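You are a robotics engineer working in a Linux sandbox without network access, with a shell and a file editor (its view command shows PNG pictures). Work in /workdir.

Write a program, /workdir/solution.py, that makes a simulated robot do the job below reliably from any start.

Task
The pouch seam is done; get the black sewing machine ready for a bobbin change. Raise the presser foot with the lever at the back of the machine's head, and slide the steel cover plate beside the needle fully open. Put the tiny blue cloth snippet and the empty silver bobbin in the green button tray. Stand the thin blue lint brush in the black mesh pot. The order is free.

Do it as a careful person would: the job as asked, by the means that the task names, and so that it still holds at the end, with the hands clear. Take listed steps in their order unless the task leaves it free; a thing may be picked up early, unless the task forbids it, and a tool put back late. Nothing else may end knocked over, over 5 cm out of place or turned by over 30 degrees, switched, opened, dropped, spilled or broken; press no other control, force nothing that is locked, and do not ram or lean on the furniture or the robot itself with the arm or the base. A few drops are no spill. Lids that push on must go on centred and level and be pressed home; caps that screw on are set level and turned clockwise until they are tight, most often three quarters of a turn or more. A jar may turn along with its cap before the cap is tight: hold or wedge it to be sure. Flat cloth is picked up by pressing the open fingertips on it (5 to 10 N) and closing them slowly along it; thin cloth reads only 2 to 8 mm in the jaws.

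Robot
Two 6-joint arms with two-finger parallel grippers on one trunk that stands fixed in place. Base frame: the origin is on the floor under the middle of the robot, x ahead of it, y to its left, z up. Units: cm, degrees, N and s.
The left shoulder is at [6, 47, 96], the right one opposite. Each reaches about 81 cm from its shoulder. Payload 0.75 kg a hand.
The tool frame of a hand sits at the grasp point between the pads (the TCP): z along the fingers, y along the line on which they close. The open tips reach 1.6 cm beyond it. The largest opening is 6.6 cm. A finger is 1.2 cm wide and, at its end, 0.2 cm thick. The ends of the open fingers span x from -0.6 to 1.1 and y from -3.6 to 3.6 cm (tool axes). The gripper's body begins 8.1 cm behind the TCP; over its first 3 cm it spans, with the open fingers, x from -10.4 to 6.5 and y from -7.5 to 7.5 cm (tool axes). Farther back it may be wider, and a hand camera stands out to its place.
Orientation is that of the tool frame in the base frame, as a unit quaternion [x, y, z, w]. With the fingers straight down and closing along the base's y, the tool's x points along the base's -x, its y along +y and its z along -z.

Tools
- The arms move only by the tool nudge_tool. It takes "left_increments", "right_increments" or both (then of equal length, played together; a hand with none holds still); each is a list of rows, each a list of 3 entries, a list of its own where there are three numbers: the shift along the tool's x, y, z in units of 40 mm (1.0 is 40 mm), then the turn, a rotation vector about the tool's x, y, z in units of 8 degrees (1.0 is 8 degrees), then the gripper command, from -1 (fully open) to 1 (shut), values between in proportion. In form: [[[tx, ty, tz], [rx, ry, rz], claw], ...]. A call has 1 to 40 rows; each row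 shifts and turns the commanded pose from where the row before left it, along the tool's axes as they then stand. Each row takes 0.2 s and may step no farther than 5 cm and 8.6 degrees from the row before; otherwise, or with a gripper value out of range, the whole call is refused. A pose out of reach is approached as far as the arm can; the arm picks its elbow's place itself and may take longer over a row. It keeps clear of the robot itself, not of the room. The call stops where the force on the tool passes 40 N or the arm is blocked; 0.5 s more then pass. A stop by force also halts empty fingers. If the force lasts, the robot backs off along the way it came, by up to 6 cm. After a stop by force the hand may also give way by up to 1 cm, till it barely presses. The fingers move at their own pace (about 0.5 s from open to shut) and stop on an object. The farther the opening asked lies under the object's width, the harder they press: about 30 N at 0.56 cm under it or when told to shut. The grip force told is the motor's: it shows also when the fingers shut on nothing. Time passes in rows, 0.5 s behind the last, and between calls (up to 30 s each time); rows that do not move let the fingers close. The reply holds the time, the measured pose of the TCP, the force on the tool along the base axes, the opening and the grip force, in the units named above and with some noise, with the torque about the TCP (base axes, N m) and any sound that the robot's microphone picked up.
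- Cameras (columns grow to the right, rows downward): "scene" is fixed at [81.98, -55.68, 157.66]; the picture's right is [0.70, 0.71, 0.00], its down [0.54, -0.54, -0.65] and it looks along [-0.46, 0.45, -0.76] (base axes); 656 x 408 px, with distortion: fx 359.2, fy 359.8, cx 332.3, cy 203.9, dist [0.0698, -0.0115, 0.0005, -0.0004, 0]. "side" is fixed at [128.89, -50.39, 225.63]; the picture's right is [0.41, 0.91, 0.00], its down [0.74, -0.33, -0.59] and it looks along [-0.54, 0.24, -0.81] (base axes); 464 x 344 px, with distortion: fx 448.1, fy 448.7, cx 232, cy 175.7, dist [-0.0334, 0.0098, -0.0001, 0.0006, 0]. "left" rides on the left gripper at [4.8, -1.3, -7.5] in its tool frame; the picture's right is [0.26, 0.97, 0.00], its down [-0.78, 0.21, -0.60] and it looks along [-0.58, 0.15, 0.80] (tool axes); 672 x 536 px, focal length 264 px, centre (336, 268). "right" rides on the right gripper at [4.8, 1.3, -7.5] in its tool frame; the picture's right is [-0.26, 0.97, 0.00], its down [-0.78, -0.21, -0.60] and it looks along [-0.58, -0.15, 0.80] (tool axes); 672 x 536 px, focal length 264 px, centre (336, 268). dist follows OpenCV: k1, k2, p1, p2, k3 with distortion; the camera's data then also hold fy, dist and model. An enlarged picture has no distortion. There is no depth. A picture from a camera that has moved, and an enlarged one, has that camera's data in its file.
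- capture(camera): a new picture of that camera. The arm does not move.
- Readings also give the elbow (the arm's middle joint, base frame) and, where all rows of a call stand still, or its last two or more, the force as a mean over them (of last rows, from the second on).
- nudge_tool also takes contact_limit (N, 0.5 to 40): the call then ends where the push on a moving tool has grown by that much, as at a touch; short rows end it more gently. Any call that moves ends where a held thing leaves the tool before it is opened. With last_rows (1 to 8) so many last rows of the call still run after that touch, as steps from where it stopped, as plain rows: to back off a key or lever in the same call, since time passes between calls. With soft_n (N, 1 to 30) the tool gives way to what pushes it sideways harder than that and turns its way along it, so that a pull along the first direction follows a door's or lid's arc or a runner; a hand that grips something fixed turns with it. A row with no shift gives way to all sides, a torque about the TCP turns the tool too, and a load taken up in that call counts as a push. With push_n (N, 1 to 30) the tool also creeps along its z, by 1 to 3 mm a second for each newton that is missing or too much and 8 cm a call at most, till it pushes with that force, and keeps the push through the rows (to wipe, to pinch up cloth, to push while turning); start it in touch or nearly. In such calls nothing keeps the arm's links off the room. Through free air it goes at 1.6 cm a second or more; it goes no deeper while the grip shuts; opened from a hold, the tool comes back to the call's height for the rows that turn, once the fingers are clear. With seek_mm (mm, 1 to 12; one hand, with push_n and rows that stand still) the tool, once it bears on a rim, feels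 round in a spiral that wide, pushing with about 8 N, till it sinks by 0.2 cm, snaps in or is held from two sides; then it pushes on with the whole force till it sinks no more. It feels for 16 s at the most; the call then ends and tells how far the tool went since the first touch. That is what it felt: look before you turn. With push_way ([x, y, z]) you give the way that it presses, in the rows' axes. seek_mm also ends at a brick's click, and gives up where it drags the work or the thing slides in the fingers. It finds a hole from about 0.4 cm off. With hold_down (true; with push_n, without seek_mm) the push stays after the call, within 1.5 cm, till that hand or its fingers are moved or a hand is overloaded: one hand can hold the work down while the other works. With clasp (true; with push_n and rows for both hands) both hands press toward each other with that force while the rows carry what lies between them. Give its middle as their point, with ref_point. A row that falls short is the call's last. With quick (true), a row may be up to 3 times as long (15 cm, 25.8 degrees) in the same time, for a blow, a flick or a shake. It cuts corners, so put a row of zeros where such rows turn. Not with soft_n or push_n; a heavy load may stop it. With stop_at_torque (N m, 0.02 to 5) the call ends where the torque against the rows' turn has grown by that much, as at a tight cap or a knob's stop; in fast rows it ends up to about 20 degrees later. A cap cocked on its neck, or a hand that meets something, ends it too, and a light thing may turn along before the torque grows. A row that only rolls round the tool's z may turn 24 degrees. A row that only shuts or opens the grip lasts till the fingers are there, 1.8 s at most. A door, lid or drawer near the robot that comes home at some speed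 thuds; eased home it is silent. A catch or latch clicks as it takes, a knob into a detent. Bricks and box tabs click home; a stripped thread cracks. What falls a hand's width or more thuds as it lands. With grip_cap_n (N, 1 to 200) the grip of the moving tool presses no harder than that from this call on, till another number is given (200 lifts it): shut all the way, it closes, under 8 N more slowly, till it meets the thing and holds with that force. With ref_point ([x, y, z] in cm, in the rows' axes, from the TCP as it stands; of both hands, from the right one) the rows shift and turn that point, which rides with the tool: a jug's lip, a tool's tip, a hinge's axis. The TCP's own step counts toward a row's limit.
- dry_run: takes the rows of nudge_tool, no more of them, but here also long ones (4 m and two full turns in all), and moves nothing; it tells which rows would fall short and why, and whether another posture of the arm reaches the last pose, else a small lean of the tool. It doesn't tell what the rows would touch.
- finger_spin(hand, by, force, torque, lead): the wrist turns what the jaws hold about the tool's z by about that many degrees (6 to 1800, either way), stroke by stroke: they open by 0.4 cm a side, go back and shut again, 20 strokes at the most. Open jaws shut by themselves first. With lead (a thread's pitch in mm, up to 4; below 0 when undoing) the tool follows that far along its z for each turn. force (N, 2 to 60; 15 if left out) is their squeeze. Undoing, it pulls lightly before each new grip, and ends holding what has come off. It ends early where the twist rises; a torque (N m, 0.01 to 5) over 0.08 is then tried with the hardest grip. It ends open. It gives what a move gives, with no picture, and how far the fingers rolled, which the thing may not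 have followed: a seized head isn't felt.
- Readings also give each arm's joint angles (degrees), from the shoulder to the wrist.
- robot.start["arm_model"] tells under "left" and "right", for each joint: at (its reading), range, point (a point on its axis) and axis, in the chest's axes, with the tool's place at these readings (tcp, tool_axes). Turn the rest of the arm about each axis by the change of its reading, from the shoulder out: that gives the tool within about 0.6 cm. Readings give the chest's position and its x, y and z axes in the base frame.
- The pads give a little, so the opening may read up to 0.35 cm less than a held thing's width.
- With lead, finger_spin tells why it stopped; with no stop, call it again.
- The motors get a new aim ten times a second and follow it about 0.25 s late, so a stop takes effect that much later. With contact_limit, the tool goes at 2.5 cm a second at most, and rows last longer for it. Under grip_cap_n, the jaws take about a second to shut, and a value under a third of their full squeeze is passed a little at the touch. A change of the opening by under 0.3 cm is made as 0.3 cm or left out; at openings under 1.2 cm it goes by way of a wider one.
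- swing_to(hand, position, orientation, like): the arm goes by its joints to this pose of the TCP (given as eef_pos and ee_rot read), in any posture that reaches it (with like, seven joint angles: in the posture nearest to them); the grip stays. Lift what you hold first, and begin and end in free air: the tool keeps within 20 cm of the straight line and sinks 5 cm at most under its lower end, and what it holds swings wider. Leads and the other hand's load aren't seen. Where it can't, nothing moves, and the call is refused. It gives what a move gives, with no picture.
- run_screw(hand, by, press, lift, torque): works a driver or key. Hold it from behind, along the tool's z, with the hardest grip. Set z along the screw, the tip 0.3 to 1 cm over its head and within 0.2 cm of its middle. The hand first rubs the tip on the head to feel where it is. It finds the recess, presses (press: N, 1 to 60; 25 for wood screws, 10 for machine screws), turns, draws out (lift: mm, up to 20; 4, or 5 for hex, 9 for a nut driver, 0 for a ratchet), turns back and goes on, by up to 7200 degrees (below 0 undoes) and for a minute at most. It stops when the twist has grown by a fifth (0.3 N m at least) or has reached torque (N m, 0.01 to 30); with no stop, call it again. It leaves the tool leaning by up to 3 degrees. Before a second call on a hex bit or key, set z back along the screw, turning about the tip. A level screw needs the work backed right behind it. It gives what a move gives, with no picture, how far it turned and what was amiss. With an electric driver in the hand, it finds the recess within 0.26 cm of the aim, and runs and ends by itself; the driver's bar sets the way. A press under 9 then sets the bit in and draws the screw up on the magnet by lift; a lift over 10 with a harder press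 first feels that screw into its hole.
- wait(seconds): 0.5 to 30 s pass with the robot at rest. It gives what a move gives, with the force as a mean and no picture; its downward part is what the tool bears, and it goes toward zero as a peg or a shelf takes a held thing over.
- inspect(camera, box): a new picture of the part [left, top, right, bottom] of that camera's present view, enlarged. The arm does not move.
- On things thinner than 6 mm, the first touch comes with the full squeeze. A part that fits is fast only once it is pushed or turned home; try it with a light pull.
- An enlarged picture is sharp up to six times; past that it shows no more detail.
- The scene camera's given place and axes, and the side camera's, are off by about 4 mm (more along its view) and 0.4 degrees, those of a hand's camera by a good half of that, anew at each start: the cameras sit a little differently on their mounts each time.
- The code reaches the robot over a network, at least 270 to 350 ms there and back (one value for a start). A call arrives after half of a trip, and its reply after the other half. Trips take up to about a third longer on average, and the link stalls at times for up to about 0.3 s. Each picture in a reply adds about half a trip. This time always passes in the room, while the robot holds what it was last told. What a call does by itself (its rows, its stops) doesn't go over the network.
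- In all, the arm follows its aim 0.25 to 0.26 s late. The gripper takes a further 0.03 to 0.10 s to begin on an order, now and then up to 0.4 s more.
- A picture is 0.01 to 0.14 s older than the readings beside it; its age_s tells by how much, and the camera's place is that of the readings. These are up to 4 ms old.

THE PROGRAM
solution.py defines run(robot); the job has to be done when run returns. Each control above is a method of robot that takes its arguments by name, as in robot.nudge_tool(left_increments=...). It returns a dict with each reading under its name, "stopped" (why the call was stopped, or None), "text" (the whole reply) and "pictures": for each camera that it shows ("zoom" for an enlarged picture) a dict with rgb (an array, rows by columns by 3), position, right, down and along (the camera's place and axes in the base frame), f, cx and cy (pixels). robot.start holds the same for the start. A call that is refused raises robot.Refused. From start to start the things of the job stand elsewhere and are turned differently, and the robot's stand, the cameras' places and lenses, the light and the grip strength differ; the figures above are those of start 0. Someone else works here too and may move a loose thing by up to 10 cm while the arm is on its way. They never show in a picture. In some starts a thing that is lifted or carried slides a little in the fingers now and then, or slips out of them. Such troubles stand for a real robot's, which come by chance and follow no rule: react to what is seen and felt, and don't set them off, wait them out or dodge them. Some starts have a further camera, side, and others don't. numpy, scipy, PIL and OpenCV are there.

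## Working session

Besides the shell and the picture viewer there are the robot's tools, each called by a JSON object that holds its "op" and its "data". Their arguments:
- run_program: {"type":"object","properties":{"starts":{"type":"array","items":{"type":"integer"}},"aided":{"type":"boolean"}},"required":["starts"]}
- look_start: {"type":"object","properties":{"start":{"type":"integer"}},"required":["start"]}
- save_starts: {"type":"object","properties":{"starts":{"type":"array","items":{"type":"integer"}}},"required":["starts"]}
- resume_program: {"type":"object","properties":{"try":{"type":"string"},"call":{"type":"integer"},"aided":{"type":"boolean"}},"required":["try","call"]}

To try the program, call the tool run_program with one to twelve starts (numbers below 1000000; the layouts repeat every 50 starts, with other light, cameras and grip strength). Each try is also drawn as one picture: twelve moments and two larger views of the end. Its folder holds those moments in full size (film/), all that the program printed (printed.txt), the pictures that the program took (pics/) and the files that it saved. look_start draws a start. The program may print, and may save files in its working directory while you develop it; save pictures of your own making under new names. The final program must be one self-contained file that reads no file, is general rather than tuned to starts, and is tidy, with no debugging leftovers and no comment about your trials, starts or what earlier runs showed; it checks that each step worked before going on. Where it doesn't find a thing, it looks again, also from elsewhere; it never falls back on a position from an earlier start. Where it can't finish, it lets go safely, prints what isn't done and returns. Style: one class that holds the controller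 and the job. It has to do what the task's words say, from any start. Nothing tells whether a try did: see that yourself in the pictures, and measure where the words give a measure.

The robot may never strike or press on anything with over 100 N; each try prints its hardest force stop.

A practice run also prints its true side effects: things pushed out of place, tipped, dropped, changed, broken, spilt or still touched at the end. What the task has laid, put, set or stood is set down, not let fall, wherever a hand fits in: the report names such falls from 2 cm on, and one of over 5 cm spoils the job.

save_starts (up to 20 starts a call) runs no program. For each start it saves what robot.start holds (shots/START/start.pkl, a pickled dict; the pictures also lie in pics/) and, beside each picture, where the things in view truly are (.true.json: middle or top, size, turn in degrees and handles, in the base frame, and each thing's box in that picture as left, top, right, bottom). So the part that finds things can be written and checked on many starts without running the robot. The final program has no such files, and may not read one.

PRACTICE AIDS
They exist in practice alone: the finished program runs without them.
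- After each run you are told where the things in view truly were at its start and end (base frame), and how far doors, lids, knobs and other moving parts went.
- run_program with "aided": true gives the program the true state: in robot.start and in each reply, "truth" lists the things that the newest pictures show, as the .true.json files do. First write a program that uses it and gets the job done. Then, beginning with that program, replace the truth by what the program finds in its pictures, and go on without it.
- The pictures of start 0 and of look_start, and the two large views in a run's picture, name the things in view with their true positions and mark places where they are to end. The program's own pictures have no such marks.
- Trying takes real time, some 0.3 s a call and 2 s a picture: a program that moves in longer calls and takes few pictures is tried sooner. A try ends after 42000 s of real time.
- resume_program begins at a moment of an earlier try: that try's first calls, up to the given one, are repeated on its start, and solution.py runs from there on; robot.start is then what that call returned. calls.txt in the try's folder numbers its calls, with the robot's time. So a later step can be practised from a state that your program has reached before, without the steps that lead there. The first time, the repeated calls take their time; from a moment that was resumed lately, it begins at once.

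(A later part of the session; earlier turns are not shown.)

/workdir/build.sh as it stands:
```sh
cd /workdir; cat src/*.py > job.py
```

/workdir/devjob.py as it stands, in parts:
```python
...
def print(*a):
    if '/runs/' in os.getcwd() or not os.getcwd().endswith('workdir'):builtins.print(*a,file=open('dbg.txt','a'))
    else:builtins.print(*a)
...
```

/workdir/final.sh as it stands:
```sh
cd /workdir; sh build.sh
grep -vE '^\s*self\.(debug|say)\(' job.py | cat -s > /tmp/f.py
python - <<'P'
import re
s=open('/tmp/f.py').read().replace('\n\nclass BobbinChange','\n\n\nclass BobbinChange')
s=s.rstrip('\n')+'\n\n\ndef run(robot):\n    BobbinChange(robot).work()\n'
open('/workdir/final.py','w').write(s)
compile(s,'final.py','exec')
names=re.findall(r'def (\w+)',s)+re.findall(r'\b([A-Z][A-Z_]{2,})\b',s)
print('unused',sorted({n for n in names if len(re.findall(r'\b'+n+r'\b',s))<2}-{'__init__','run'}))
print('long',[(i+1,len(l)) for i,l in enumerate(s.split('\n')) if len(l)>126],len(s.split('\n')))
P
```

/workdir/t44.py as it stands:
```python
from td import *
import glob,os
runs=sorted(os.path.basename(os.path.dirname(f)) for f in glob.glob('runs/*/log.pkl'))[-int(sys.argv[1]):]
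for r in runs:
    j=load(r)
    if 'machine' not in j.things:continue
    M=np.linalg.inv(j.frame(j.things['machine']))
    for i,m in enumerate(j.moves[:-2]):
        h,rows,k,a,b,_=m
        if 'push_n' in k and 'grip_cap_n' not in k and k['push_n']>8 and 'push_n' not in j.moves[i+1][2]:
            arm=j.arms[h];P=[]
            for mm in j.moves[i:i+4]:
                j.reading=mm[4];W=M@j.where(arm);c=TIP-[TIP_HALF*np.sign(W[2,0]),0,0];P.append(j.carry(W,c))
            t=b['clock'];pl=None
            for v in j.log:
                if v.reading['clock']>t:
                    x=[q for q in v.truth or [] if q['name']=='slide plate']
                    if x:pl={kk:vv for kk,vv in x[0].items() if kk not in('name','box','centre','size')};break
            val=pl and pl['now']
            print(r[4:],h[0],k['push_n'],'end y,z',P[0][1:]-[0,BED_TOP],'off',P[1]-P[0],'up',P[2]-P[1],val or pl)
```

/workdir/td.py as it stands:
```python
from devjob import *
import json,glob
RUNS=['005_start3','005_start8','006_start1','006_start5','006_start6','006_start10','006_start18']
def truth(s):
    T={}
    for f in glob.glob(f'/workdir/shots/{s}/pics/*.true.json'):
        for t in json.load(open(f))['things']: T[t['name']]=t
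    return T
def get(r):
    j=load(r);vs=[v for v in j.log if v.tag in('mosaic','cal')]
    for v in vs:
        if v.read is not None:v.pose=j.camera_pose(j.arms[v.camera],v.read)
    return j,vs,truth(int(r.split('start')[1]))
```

{"op": "run_program", "data": {"starts": [268,206,56,123,346,21,38], "aided": true}}

```text
start 268: the program ran to its end; ended at 168 s after 64 calls; force stops 0; side effects: none; picture: runs/047_start268/film.png
truly, at the start (base frame, cm): presser foot lever middle [39.9, 20.3, 83.9], turned to -0.0 degrees (shut 0.0, open 80.0); slide plate middle [45.0, 15.6, 75.9], slid to 0.0 (shut 0.0, open 5.2); cloth snippet middle [42.2, -2.9, 76.0], its own corners [[42.8, -3.7, 75.8], [42.5, -1.6, 75.8], [41.7, -1.5, 76.0], [41.8, -4.0, 76.2]], 100% lying open; button tray middle [61.4, -7.9, 77.1], turned -19.0 degrees; empty bobbin middle [59.2, -16.8, 76.4], turned -17.0 degrees; lint brush middle [37.3, -11.7, 76.2], turned 36.0 degrees; pen pot middle [56.7, -25.7, 80.7], turned -79.0 degrees; foot pressure screw middle [43.2, 20.4, 95.6], turned to 0.0 degrees (shut -180.0, open 180.0); thread take-up lever middle [45.0, 18.7, 92.0], slid to -0.0 (shut -3.5, open 1.2); thread tension dial middle [43.1, 17.8, 86.1], turned to 0.0 degrees (shut -120.0, open 120.0); needle bar middle [44.6, 20.1, 86.5], slid to 0.77 (shut -0.3, open 2.9); navy thread spool middle [45.0, 41.8, 96.8], turned 90.0 degrees; presser foot middle [43.4, 20.0, 81.6], slid to -0.0 (shut 0.0, open 1.0); bobbin winder lever middle [41.9, 46.2, 95.4], turned to 0.0 degrees (shut 0.0, open 50.0); winder spindle middle [46.2, 45.8, 95.0], turned to 0.0 degrees (shut 0.0, open 360.0); pink bobbin middle [39.0, -28.4, 76.4], turned 90.0 degrees
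truly, at the end (base frame, cm): presser foot lever middle [39.9, 20.3, 83.9], turned to -0.0 degrees (shut 0.0, open 80.0); slide plate middle [45.0, 10.4, 75.9], slid to 5.2 (shut 0.0, open 5.2); cloth snippet middle [42.2, -2.9, 76.0], its own corners [[42.8, -3.7, 75.8], [42.5, -1.6, 75.8], [41.7, -1.5, 76.0], [41.8, -4.0, 76.2]], 100% lying open; button tray middle [61.4, -7.9, 77.1], turned -19.0 degrees; empty bobbin middle [59.2, -16.8, 76.4], turned -17.0 degrees; lint brush middle [37.3, -11.7, 76.2], turned 36.0 degrees; pen pot middle [56.7, -25.7, 80.7], turned -79.0 degrees; thread tension dial middle [43.1, 17.8, 86.1], turned to 0.0 degrees (shut -120.0, open 120.0); thread take-up lever middle [45.0, 18.7, 92.0], slid to -0.0 (shut -3.5, open 1.2); needle bar middle [44.6, 20.1, 86.5], slid to 0.77 (shut -0.3, open 2.9); foot pressure screw middle [43.2, 20.4, 95.6], turned to 0.0 degrees (shut -180.0, open 180.0); presser foot middle [43.4, 20.0, 81.6], slid to -0.0 (shut 0.0, open 1.0); navy bobbin middle [45.0, 16.0, 75.0], turned 90.0 degrees; button middle [59.6, -4.4, 76.4], turned -162.0 degrees; button middle [58.2, -7.4, 76.4], turned 87.0 degrees; button middle [57.4, -9.6, 76.4], turned -24.0 degrees
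truly, parts that move: presser foot lever turns from 0 (shut) to 80 (open) degrees: -0 at the start, -0 to -0 on the way, -0 at the end; slide plate slides from 0 (shut) to 52 (open) mm: 0 at the start, 0 to 52 on the way, 52 at the end; foot pressure screw turns from -180 (shut) to 180 (open) degrees: 0 at the start, 0 to 0 on the way, 0 at the end; thread take-up lever slides from -35 (shut) to 12 (open) mm: -0 at the start, -0 to -0 on the way, -0 at the end; thread tension dial turns from -120 (shut) to 120 (open) degrees: 0 at the start, 0 to 0 on the way, 0 at the end; needle bar slides from -3 (shut) to 29 (open) mm: 7.7 at the start, 7.7 to 7.7 on the way, 7.7 at the end; presser foot slides from 0 (shut) to 10 (open) mm: -0 at the start, -0 to -0 on the way, -0 at the end; bobbin winder lever turns from 0 (shut) to 50 (open) degrees: 0 at the start, 0 to 0 on the way, 0 at the end

start 206: the program ran to its end; ended at 162 s after 61 calls; force stops 0; side effects: none; picture: runs/047_start206/film.png
truly, at the start (base frame, cm): presser foot lever middle [34.9, 20.3, 83.9], turned to -0.0 degrees (shut 0.0, open 80.0); slide plate middle [40.0, 15.6, 75.9], slid to 0.0 (shut 0.0, open 5.2); cloth snippet middle [37.2, -2.9, 76.0], its own corners [[37.8, -3.7, 75.8], [37.5, -1.6, 75.8], [36.7, -1.5, 76.0], [36.8, -4.0, 76.2]], 100% lying open; button tray middle [53.9, -0.5, 77.2], turned -57.0 degrees; empty bobbin middle [53.3, -20.1, 76.4], turned -167.0 degrees; lint brush middle [55.3, -9.8, 76.2], turned 1.0 degrees; pen pot middle [55.1, -31.6, 80.7], turned 48.0 degrees; foot pressure screw middle [38.2, 20.4, 95.6], turned to 0.0 degrees (shut -180.0, open 180.0); thread take-up lever middle [40.0, 18.7, 92.0], slid to -0.0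 (shut -3.5, open 1.2); thread tension dial middle [38.1, 17.8, 86.1], turned to 0.0 degrees (shut -120.0, open 120.0); needle bar middle [39.6, 20.1, 86.5], slid to 0.77 (shut -0.3, open 2.9); presser foot middle [38.4, 20.0, 81.6], slid to -0.0 (shut 0.0, open 1.0); navy thread spool middle [40.0, 41.8, 96.8], turned 90.0 degrees; table leaf middle [42.9, -15.1, 74.9], turned to -0.0 degrees (shut 0.0, open 119.0); pink bobbin middle [34.0, -28.2, 76.4], turned 90.0 degrees; bobbin winder lever middle [36.9, 46.2, 95.4], turned to 0.0 degrees (shut 0.0, open 50.0)
truly, at the end (base frame, cm): presser foot lever middle [34.9, 20.3, 83.9], turned to -0.0 degrees (shut 0.0, open 80.0); slide plate middle [40.0, 10.4, 75.9], slid to 5.2 (shut 0.0, open 5.2); cloth snippet middle [37.2, -2.9, 76.0], its own corners [[37.8, -3.7, 75.8], [37.5, -1.6, 75.8], [36.7, -1.5, 76.0], [36.8, -4.0, 76.2]], 100% lying open; button tray middle [53.9, -0.5, 77.2], turned -57.0 degrees; empty bobbin middle [53.3, -20.1, 76.4], turned -167.0 degrees; lint brush middle [55.3, -9.8, 76.2], turned 1.0 degrees; pen pot middle [55.1, -31.6, 80.7], turned 48.0 degrees; thread tension dial middle [38.1, 17.8, 86.1], turned to 0.0 degrees (shut -120.0, open 120.0); thread take-up lever middle [40.0, 18.7, 92.0], slid to -0.0 (shut -3.5, open 1.2); needle bar middle [39.6, 20.1, 86.5], slid to 0.77 (shut -0.3, open 2.9); foot pressure screw middle [38.2, 20.4, 95.6], turned to 0.0 degrees (shut -180.0, open 180.0); presser foot middle [38.4, 20.0, 81.6], slid to -0.0 (shut 0.0, open 1.0); navy bobbin middle [40.0, 16.0, 75.0], turned 90.0 degrees; button middle [49.7, 0.6, 76.4], turned -62.0 degrees; button middle [51.7, 1.9, 76.5], turned 49.0 degrees; button middle [51.1, -1.4, 76.4], turned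 -25.0 degrees
truly, parts that move: presser foot lever turns from 0 (shut) to 80 (open) degrees: -0 at the start, -0 to -0 on the way, -0 at the end; slide plate slides from 0 (shut) to 52 (open) mm: 0 at the start, 0 to 52 on the way, 52 at the end; foot pressure screw turns from -180 (shut) to 180 (open) degrees: 0 at the start, 0 to 0 on the way, 0 at the end; thread take-up lever slides from -35 (shut) to 12 (open) mm: -0 at the start, -0 to -0 on the way, -0 at the end; thread tension dial turns from -120 (shut) to 120 (open) degrees: 0 at the start, 0 to 0 on the way, 0 at the end; needle bar slides from -3 (shut) to 29 (open) mm: 7.7 at the start, 7.7 to 7.7 on the way, 7.7 at the end; presser foot slides from 0 (shut) to 10 (open) mm: -0 at the start, -0 to -0 on the way, -0 at the end; table leaf turns from 0 (shut) to 119 (open) degrees: -0 at the start, -0 to -0 on the way, -0 at the end

start 56: the program ran to its end; ended at 169 s after 61 calls; force stops 0; side effects: none; picture: runs/047_start56/film.png
truly, at the start (base frame, cm): presser foot lever middle [34.9, 20.3, 83.9], turned to -0.0 degrees (shut 0.0, open 80.0); slide plate middle [40.0, 15.6, 75.9], slid to 0.0 (shut 0.0, open 5.2); cloth snippet middle [37.2, -2.8, 76.0], its own corners [[37.8, -3.7, 75.8], [37.5, -1.6, 75.8], [36.7, -1.5, 76.0], [36.8, -4.0, 76.2]], 100% lying open; button tray middle [53.9, -0.5, 77.2], turned -57.0 degrees; empty bobbin middle [53.3, -20.1, 76.4], turned -167.0 degrees; lint brush middle [55.3, -9.8, 76.2], turned 1.0 degrees; pen pot middle [55.1, -31.6, 80.7], turned 48.0 degrees; foot pressure screw middle [38.2, 20.4, 95.6], turned to 0.0 degrees (shut -180.0, open 180.0); thread take-up lever middle [40.0, 18.7, 92.0], slid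 to -0.0 (shut -3.5, open 1.2); thread tension dial middle [38.1, 17.8, 86.1], turned to 0.0 degrees (shut -120.0, open 120.0); needle bar middle [39.6, 20.1, 86.5], slid to 0.77 (shut -0.3, open 2.9); presser foot middle [38.4, 20.0, 81.6], slid to -0.0 (shut 0.0, open 1.0); table leaf middle [42.9, -15.1, 74.9], turned to -0.0 degrees (shut 0.0, open 119.0); navy thread spool middle [40.0, 41.8, 96.8], turned 90.0 degrees; pink bobbin middle [34.0, -28.2, 76.4], turned 90.0 degrees; button middle [49.7, 0.6, 76.4], turned -62.0 degrees
truly, at the end (base frame, cm): presser foot lever middle [34.9, 20.3, 83.9], turned to -0.0 degrees (shut 0.0, open 80.0); slide plate middle [40.0, 10.4, 75.9], slid to 5.2 (shut 0.0, open 5.2); cloth snippet middle [37.2, -2.8, 76.0], its own corners [[37.8, -3.7, 75.8], [37.5, -1.6, 75.8], [36.7, -1.5, 76.0], [36.8, -4.0, 76.2]], 100% lying open; button tray middle [53.9, -0.5, 77.2], turned -57.0 degrees; empty bobbin middle [53.3, -20.1, 76.4], turned -167.0 degrees; lint brush middle [55.3, -9.8, 76.2], turned 1.0 degrees; pen pot middle [55.1, -31.6, 80.7], turned 48.0 degrees; thread tension dial middle [38.1, 17.8, 86.1], turned to 0.0 degrees (shut -120.0, open 120.0); thread take-up lever middle [40.0, 18.7, 92.0], slid to -0.0 (shut -3.5, open 1.2); needle bar middle [39.6, 20.1, 86.5], slid to 0.77 (shut -0.3, open 2.9); foot pressure screw middle [38.2, 20.4, 95.6], turned to 0.0 degrees (shut -180.0, open 180.0); presser foot middle [38.4, 20.0, 81.6], slid to -0.0 (shut 0.0, open 1.0); navy bobbin middle [40.0, 16.0, 75.0], turned 90.0 degrees; button middle [49.7, 0.6, 76.4], turned -62.0 degrees; button middle [51.7, 1.9, 76.5], turned 49.0 degrees; button middle [51.1, -1.4, 76.4], turned -25.0 degrees
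truly, parts that move: presser foot lever turns from 0 (shut) to 80 (open) degrees: -0 at the start, -0 to -0 on the way, -0 at the end; slide plate slides from 0 (shut) to 52 (open) mm: 0 at the start, 0 to 52 on the way, 52 at the end; foot pressure screw turns from -180 (shut) to 180 (open) degrees: 0 at the start, 0 to 0 on the way, 0 at the end; thread take-up lever slides from -35 (shut) to 12 (open) mm: -0 at the start, -0 to -0 on the way, -0 at the end; thread tension dial turns from -120 (shut) to 120 (open) degrees: 0 at the start, 0 to 0 on the way, 0 at the end; needle bar slides from -3 (shut) to 29 (open) mm: 7.7 at the start, 7.7 to 7.7 on the way, 7.7 at the end; presser foot slides from 0 (shut) to 10 (open) mm: -0 at the start, -0 to -0 on the way, -0 at the end; table leaf turns from 0 (shut) to 119 (open) degrees: -0 at the start, -0 to -0 on the way, -0 at the end

start 123: the program ran to its end; ended at 168 s after 62 calls; force stops 0; side effects: none; picture: runs/047_start123/film.png
truly, at the start (base frame, cm): presser foot lever middle [34.9, 20.3, 83.9], turned to -0.0 degrees (shut 0.0, open 80.0); slide plate middle [40.0, 15.6, 75.9], slid to 0.0 (shut 0.0, open 5.2); cloth snippet middle [37.2, -2.9, 76.0], its own corners [[37.8, -3.7, 75.8], [37.5, -1.6, 75.8], [36.7, -1.5, 76.0], [36.8, -4.0, 76.2]], 100% lying open; button tray middle [42.8, -4.2, 77.1], turned 90.0 degrees; empty bobbin middle [53.2, -22.0, 76.4], turned 89.0 degrees; lint brush middle [34.9, -14.7, 76.2], turned -75.0 degrees; pen pot middle [56.3, -33.5, 80.7], turned -18.0 degrees; foot pressure screw middle [38.2, 20.4, 95.6], turned to 0.0 degrees (shut -180.0, open 180.0); thread take-up lever middle [40.0, 18.7, 92.0], slid to -0.0 (shut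 -3.5, open 1.2); thread tension dial middle [38.1, 17.8, 86.1], turned to 0.0 degrees (shut -120.0, open 120.0); needle bar middle [39.6, 20.1, 86.5], slid to 0.77 (shut -0.3, open 2.9); presser foot middle [38.4, 20.0, 81.6], slid to -0.0 (shut 0.0, open 1.0); navy thread spool middle [40.0, 41.8, 96.8], turned 90.0 degrees; button middle [40.1, -7.1, 76.4], turned -53.0 degrees; button middle [40.8, -4.6, 76.4], turned -16.0 degrees; pink bobbin middle [28.3, -25.0, 76.4], turned 90.0 degrees
truly, at the end (base frame, cm): presser foot lever middle [34.9, 20.3, 83.9], turned to -0.0 degrees (shut 0.0, open 80.0); slide plate middle [40.0, 10.4, 75.9], slid to 5.2 (shut 0.0, open 5.2); button tray middle [42.8, -4.2, 77.1], turned 90.0 degrees; empty bobbin middle [53.2, -22.0, 76.4], turned 89.0 degrees; lint brush middle [34.9, -14.7, 76.2], turned -75.0 degrees; pen pot middle [56.3, -33.5, 80.7], turned -18.0 degrees; thread take-up lever middle [40.0, 18.7, 92.0], slid to -0.0 (shut -3.5, open 1.2); thread tension dial middle [38.1, 17.8, 86.1], turned to 0.0 degrees (shut -120.0, open 120.0); needle bar middle [39.6, 20.1, 86.5], slid to 0.77 (shut -0.3, open 2.9); foot pressure screw middle [38.2, 20.4, 95.6], turned to 0.0 degrees (shut -180.0, open 180.0); presser foot middle [38.4, 20.0, 81.6], slid to -0.0 (shut 0.0, open 1.0); navy bobbin middle [40.0, 16.0, 75.0], turned 90.0 degrees; button middle [40.3, -1.2, 76.4], turned 21.0 degrees; button middle [43.2, -2.6, 76.4], turned -90.0 degrees; button middle [45.7, -2.1, 76.4], turned 159.0 degrees; button middle [40.8, -4.6, 76.4], turned -16.0 degrees
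truly, parts that move: presser foot lever turns from 0 (shut) to 80 (open) degrees: -0 at the start, -0 to -0 on the way, -0 at the end; slide plate slides from 0 (shut) to 52 (open) mm: 0 at the start, 0 to 52 on the way, 52 at the end; foot pressure screw turns from -180 (shut) to 180 (open) degrees: 0 at the start, 0 to 0 on the way, 0 at the end; thread take-up lever slides from -35 (shut) to 12 (open) mm: -0 at the start, -0 to -0 on the way, -0 at the end; thread tension dial turns from -120 (shut) to 120 (open) degrees: 0 at the start, 0 to 0 on the way, 0 at the end; needle bar slides from -3 (shut) to 29 (open) mm: 7.7 at the start, 7.7 to 7.7 on the way, 7.7 at the end; presser foot slides from 0 (shut) to 10 (open) mm: -0 at the start, -0 to -0 on the way, -0 at the end; hand crank turns from 0 (shut) to 360 (open) degrees: -0 at the start, -0 to -0 on the way, -0 at the end

start 346: the program ran to its end; ended at 169 s after 63 calls; force stops 0; side effects: none; picture: runs/047_start346/film.png
truly, at the start (base frame, cm): presser foot lever middle [34.9, 20.3, 83.9], turned to -0.0 degrees (shut 0.0, open 80.0); slide plate middle [40.0, 15.6, 75.9], slid to 0.0 (shut 0.0, open 5.2); cloth snippet middle [37.2, -2.9, 76.0], its own corners [[37.8, -3.7, 75.8], [37.5, -1.6, 75.8], [36.7, -1.5, 76.0], [36.8, -4.0, 76.2]], 100% lying open; button tray middle [55.0, -8.2, 77.1], turned -138.0 degrees; empty bobbin middle [51.9, -22.9, 76.4], turned -81.0 degrees; lint brush middle [36.6, -19.0, 76.2], turned 0.0 degrees; pen pot middle [53.7, -31.2, 80.7], turned 74.0 degrees; foot pressure screw middle [38.2, 20.4, 95.6], turned to 0.0 degrees (shut -180.0, open 180.0); thread take-up lever middle [40.0, 18.7, 92.0], slid to -0.0 (shut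 -3.5, open 1.2); thread tension dial middle [38.1, 17.8, 86.1], turned to 0.0 degrees (shut -120.0, open 120.0); needle bar middle [39.6, 20.1, 86.5], slid to 0.77 (shut -0.3, open 2.9); presser foot middle [38.4, 20.0, 81.6], slid to -0.0 (shut 0.0, open 1.0); navy thread spool middle [40.0, 41.8, 96.8], turned 90.0 degrees; table leaf middle [42.9, -15.1, 74.9], turned to -0.0 degrees (shut 0.0, open 119.0); pink bobbin middle [34.0, -30.8, 76.4], turned 90.0 degrees; bobbin winder lever middle [36.9, 46.2, 95.4], turned to 0.0 degrees (shut 0.0, open 50.0)
truly, at the end (base frame, cm): presser foot lever middle [34.9, 20.3, 83.9], turned to -0.0 degrees (shut 0.0, open 80.0); slide plate middle [40.0, 10.4, 75.9], slid to 5.2 (shut 0.0, open 5.2); cloth snippet middle [37.2, -2.9, 76.0], its own corners [[37.8, -3.7, 75.8], [37.5, -1.6, 75.8], [36.7, -1.5, 76.0], [36.8, -4.0, 76.2]], 100% lying open; button tray middle [55.0, -8.2, 77.1], turned -138.0 degrees; empty bobbin middle [51.9, -22.9, 76.4], turned -81.0 degrees; lint brush middle [36.6, -19.0, 76.2], turned 0.0 degrees; pen pot middle [53.7, -31.2, 80.7], turned 74.0 degrees; thread take-up lever middle [40.0, 18.7, 92.0], slid to -0.0 (shut -3.5, open 1.2); thread tension dial middle [38.1, 17.8, 86.1], turned to 0.0 degrees (shut -120.0, open 120.0); needle bar middle [39.6, 20.1, 86.5], slid to 0.77 (shut -0.3, open 2.9); foot pressure screw middle [38.2, 20.4, 95.6], turned to 0.0 degrees (shut -180.0, open 180.0); presser foot middle [38.4, 20.0, 81.6], slid to -0.0 (shut 0.0, open 1.0); navy bobbin middle [40.0, 16.0, 75.0], turned 90.0 degrees; button middle [53.7, -5.6, 76.4], turned -106.0 degrees; button middle [51.5, -7.5, 76.4], turned -69.0 degrees; button middle [55.4, -3.9, 76.4], turned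 -143.0 degrees
truly, parts that move: presser foot lever turns from 0 (shut) to 80 (open) degrees: -0 at the start, -0 to -0 on the way, -0 at the end; slide plate slides from 0 (shut) to 52 (open) mm: 0 at the start, 0 to 52 on the way, 52 at the end; foot pressure screw turns from -180 (shut) to 180 (open) degrees: 0 at the start, 0 to 0 on the way, 0 at the end; thread take-up lever slides from -35 (shut) to 12 (open) mm: -0 at the start, -0 to -0 on the way, -0 at the end; thread tension dial turns from -120 (shut) to 120 (open) degrees: 0 at the start, 0 to 0 on the way, 0 at the end; needle bar slides from -3 (shut) to 29 (open) mm: 7.7 at the start, 7.7 to 7.7 on the way, 7.7 at the end; presser foot slides from 0 (shut) to 10 (open) mm: -0 at the start, -0 to -0 on the way, -0 at the end; table leaf turns from 0 (shut) to 119 (open) degrees: -0 at the start, -0 to -0 on the way, -0 at the end

start 21: the program ran to its end; ended at 178 s after 62 calls; force stops 0; side effects: none; picture: runs/047_start21/film.png
truly, at the start (base frame, cm): presser foot lever middle [39.9, 15.3, 83.9], turned to -0.0 degrees (shut 0.0, open 80.0); slide plate middle [45.0, 10.6, 75.9], slid to 0.0 (shut 0.0, open 5.2); cloth snippet middle [42.2, -7.9, 76.0], its own corners [[42.8, -8.7, 75.8], [42.5, -6.6, 75.8], [41.7, -6.5, 76.0], [41.8, -9.0, 76.2]], 100% lying open; button tray middle [59.2, -7.7, 77.1], turned -20.0 degrees; empty bobbin middle [54.1, -17.5, 76.4], turned -24.0 degrees; lint brush middle [40.6, -26.5, 76.2], turned 104.0 degrees; pen pot middle [51.3, -34.6, 80.7], turned 155.0 degrees; foot pressure screw middle [43.2, 15.4, 95.6], turned to 0.0 degrees (shut -180.0, open 180.0); thread take-up lever middle [45.0, 13.7, 92.0],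 slid to -0.0 (shut -3.5, open 1.2); thread tension dial middle [43.1, 12.8, 86.1], turned to 0.0 degrees (shut -120.0, open 120.0); needle bar middle [44.6, 15.1, 86.5], slid to 0.77 (shut -0.3, open 2.9); presser foot middle [43.4, 15.0, 81.6], slid to -0.0 (shut 0.0, open 1.0); navy thread spool middle [45.0, 36.8, 96.8], turned 90.0 degrees; pink bobbin middle [30.7, -30.0, 76.4], turned 90.0 degrees; table leaf middle [47.9, -20.1, 74.9], turned to -0.0 degrees (shut 0.0, open 119.0); bobbin winder lever middle [41.9, 41.2, 95.4], turned to 0.0 degrees (shut 0.0, open 50.0)
truly, at the end (base frame, cm): presser foot lever middle [39.9, 15.3, 83.9], turned to -0.0 degrees (shut 0.0, open 80.0); slide plate middle [45.0, 5.5, 75.9], slid to 5.14 (shut 0.0, open 5.2); cloth snippet middle [42.2, -7.9, 76.0], its own corners [[42.8, -8.7, 75.8], [42.5, -6.6, 75.8], [41.7, -6.5, 76.0], [41.8, -9.0, 76.2]], 100% lying open; button tray middle [59.2, -7.7, 77.1], turned -20.0 degrees; empty bobbin middle [54.1, -17.5, 76.4], turned -24.0 degrees; lint brush middle [40.6, -26.5, 76.2], turned 104.0 degrees; pen pot middle [51.3, -34.6, 80.7], turned 155.0 degrees; thread tension dial middle [43.1, 12.8, 86.1], turned to 0.0 degrees (shut -120.0, open 120.0); thread take-up lever middle [45.0, 13.7, 92.0], slid to -0.0 (shut -3.5, open 1.2); needle bar middle [44.6, 15.1, 86.5], slid to 0.77 (shut -0.3, open 2.9); foot pressure screw middle [43.2, 15.4, 95.6], turned to 0.0 degrees (shut -180.0, open 180.0); presser foot middle [43.4, 15.0, 81.6], slid to -0.0 (shut 0.0, open 1.0); navy bobbin middle [45.0, 11.0, 75.0], turned 90.0 degrees; button middle [57.4, -4.2, 76.4], turned -163.0 degrees; button middle [56.1, -7.1, 76.4], turned 86.0 degrees; button middle [55.2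, -9.4, 76.4], turned -25.0 degrees
truly, parts that move: presser foot lever turns from 0 (shut) to 80 (open) degrees: -0 at the start, -0 to -0 on the way, -0 at the end; slide plate slides from 0 (shut) to 52 (open) mm: 0 at the start, 0 to 52 on the way, 51.4 at the end; foot pressure screw turns from -180 (shut) to 180 (open) degrees: 0 at the start, 0 to 0 on the way, 0 at the end; thread take-up lever slides from -35 (shut) to 12 (open) mm: -0 at the start, -0 to -0 on the way, -0 at the end; thread tension dial turns from -120 (shut) to 120 (open) degrees: 0 at the start, 0 to 0 on the way, 0 at the end; needle bar slides from -3 (shut) to 29 (open) mm: 7.7 at the start, 7.7 to 7.7 on the way, 7.7 at the end; presser foot slides from 0 (shut) to 10 (open) mm: -0 at the start, -0 to -0 on the way, -0 at the end; table leaf turns from 0 (shut) to 119 (open) degrees: -0 at the start, -0 to -0 on the way, -0 at the end

start 38: the program ran to its end; ended at 206 s after 86 calls; force stops 0; side effects: none; picture: runs/047_start38/film.png
truly, at the start (base frame, cm): presser foot lever middle [39.9, 15.3, 83.9], turned to -0.0 degrees (shut 0.0, open 80.0); slide plate middle [45.0, 10.6, 75.9], slid to 0.0 (shut 0.0, open 5.2); cloth snippet middle [42.2, -7.9, 76.0], its own corners [[42.8, -8.7, 75.8], [42.5, -6.6, 75.8], [41.7, -6.5, 76.0], [41.8, -9.0, 76.2]], 100% lying open; button tray middle [51.5, -2.3, 77.1], turned -178.0 degrees; empty bobbin middle [65.0, -13.0, 76.4], turned -7.0 degrees; lint brush middle [45.0, -19.9, 76.2], turned 32.0 degrees; pen pot middle [58.3, -30.8, 80.7], turned 100.0 degrees; foot pressure screw middle [43.2, 15.4, 95.6], turned to 0.0 degrees (shut -180.0, open 180.0); thread take-up lever middle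 [45.0, 13.7, 92.0], slid to -0.0 (shut -3.5, open 1.2); thread tension dial middle [43.1, 12.8, 86.1], turned to 0.0 degrees (shut -120.0, open 120.0); needle bar middle [44.6, 15.1, 86.5], slid to 0.77 (shut -0.3, open 2.9); presser foot middle [43.4, 15.0, 81.6], slid to -0.0 (shut 0.0, open 1.0); navy thread spool middle [45.0, 36.8, 96.8], turned 90.0 degrees; pink bobbin middle [39.0, -32.8, 76.4], turned 90.0 degrees; bobbin winder lever middle [41.9, 41.2, 95.4], turned to 0.0 degrees (shut 0.0, open 50.0); table leaf middle [47.9, -20.1, 74.9], turned to -0.0 degrees (shut 0.0, open 119.0)
truly, at the end (base frame, cm): presser foot lever middle [39.9, 15.3, 83.9], turned to -0.0 degrees (shut 0.0, open 80.0); slide plate middle [45.0, 5.4, 75.9], slid to 5.2 (shut 0.0, open 5.2); cloth snippet middle [42.2, -7.9, 76.0], its own corners [[42.8, -8.7, 75.8], [42.5, -6.6, 75.8], [41.7, -6.5, 76.0], [41.8, -9.0, 76.2]], 100% lying open; button tray middle [51.5, -2.6, 77.1], turned -177.0 degrees; empty bobbin middle [65.0, -13.0, 76.4], turned -7.0 degrees; lint brush middle [45.0, -19.9, 76.2], turned 32.0 degrees; pen pot middle [58.3, -30.8, 80.7], turned 100.0 degrees; thread tension dial middle [43.1, 12.8, 86.1], turned to 0.0 degrees (shut -120.0, open 120.0); thread take-up lever middle [45.0, 13.7, 92.0], slid to -0.0 (shut -3.5, open 1.2); needle bar middle [44.6, 15.1, 86.5], slid to 0.77 (shut -0.3, open 2.9); foot pressure screw middle [43.2, 15.4, 95.6], turned to 0.0 degrees (shut -180.0, open 180.0); presser foot middle [43.4, 15.0, 81.6], slid to -0.0 (shut 0.0, open 1.0); navy bobbin middle [45.0, 11.0, 75.0], turned 90.0 degrees; button middle [49.3, 0.2, 76.4], turned -108.0 degrees; button middle [50.0, -2.2, 76.4], turned 3.0 degrees; button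 middle [52.2, 0.3, 76.4], turned -145.0 degrees
truly, parts that move: presser foot lever turns from 0 (shut) to 80 (open) degrees: -0 at the start, -0 to -0 on the way, -0 at the end; slide plate slides from 0 (shut) to 52 (open) mm: 0 at the start, 0 to 52 on the way, 52 at the end; foot pressure screw turns from -180 (shut) to 180 (open) degrees: 0 at the start, 0 to 0 on the way, 0 at the end; thread take-up lever slides from -35 (shut) to 12 (open) mm: -0 at the start, -0 to -0 on the way, -0 at the end; thread tension dial turns from -120 (shut) to 120 (open) degrees: 0 at the start, 0 to 0 on the way, 0 at the end; needle bar slides from -3 (shut) to 29 (open) mm: 7.7 at the start, 7.7 to 7.7 on the way, 7.7 at the end; presser foot slides from 0 (shut) to 10 (open) mm: -0 at the start, -0 to -0 on the way, -0 at the end; bobbin winder lever turns from 0 (shut) to 50 (open) degrees: 0 at the start, 0 to 0 on the way, 0 at the end
```

```bash
cd /workdir && cp final_v4.py solution.py && python t44.py 7 | cut -c1-160
```

```text
start123 l 12 end y,z [-7.95 -0.21] off [-0.48 -2.06  2.55] up [-0.16  0.26  1.91] 5.2
start206 l 12 end y,z [-7.71  0.07] off [-0.52 -1.58  1.72] up [-0.22  0.38  1.87] 5.2
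start21 r 12 end y,z [-8.25 -0.23] off [ 0.53 -1.07  0.99] up [-0.41 -0.56  0.54] 5.14
start268 l 12 end y,z [-7.67 -0.13] off [-0.36 -2.13  2.06] up [-0.33  0.45  1.4 ] 5.2
start346 l 12 end y,z [-7.9   0.02] off [-0.31 -1.81  1.77] up [-0.07  0.14  2.46] 5.2
start38 l 12 end y,z [-5.03 -0.2 ] off [-0.33 -1.45  1.49] up [-0.21  0.28  1.6 ] 3.45
start38 l 12 end y,z [-4.82 -0.16] off [-0.59 -1.99  1.21] up [-0.15  0.18  1.96] 5.2
start56 l 12 end y,z [-7.86 -0.3 ] off [-0.53 -2.03  2.07] up [-0.14  0.34  1.84] 5.2
```

```bash
cd /workdir && sh final.sh && cp final.py solution.py && cp final.py final_v5.py && wc -l solution.py && diff final_v4.py final_v5.py; python -c "import ast;ast.parse(open('solution.py').read());print('ok')"
```

```text
unused ['CHAIN_APPROX_NONE', 'INTER_NEAREST', 'MORPH_CLOSE', 'MORPH_ELLIPSE', 'MORPH_OPEN', 'RETR_EXTERNAL', 'TM_CCORR_NORMED', 'WARP_INVERSE_MAP']
long [] 1638
1637 solution.py
1201a1202,1207
>     def lift_off(self, arm):
>         """Raises pressed fingertips on a slant, or the unbending arm would drag the plate toward its shoulder."""
>         here = self.where(arm)
>         outward = self.turn("z", self.bearing(arm, here[:3, 3]))[:, 0]
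>         self.glide(arm, self.shifted(here, 1.8 * outward + [0, -0.7, 5.0]), step=0.5)
> 
1217c1223
<             self.glide(arm, self.shifted(self.where(arm), [0, -0.5, 1.0]), step=0.4)
---
>             self.lift_off(arm)
ok
```

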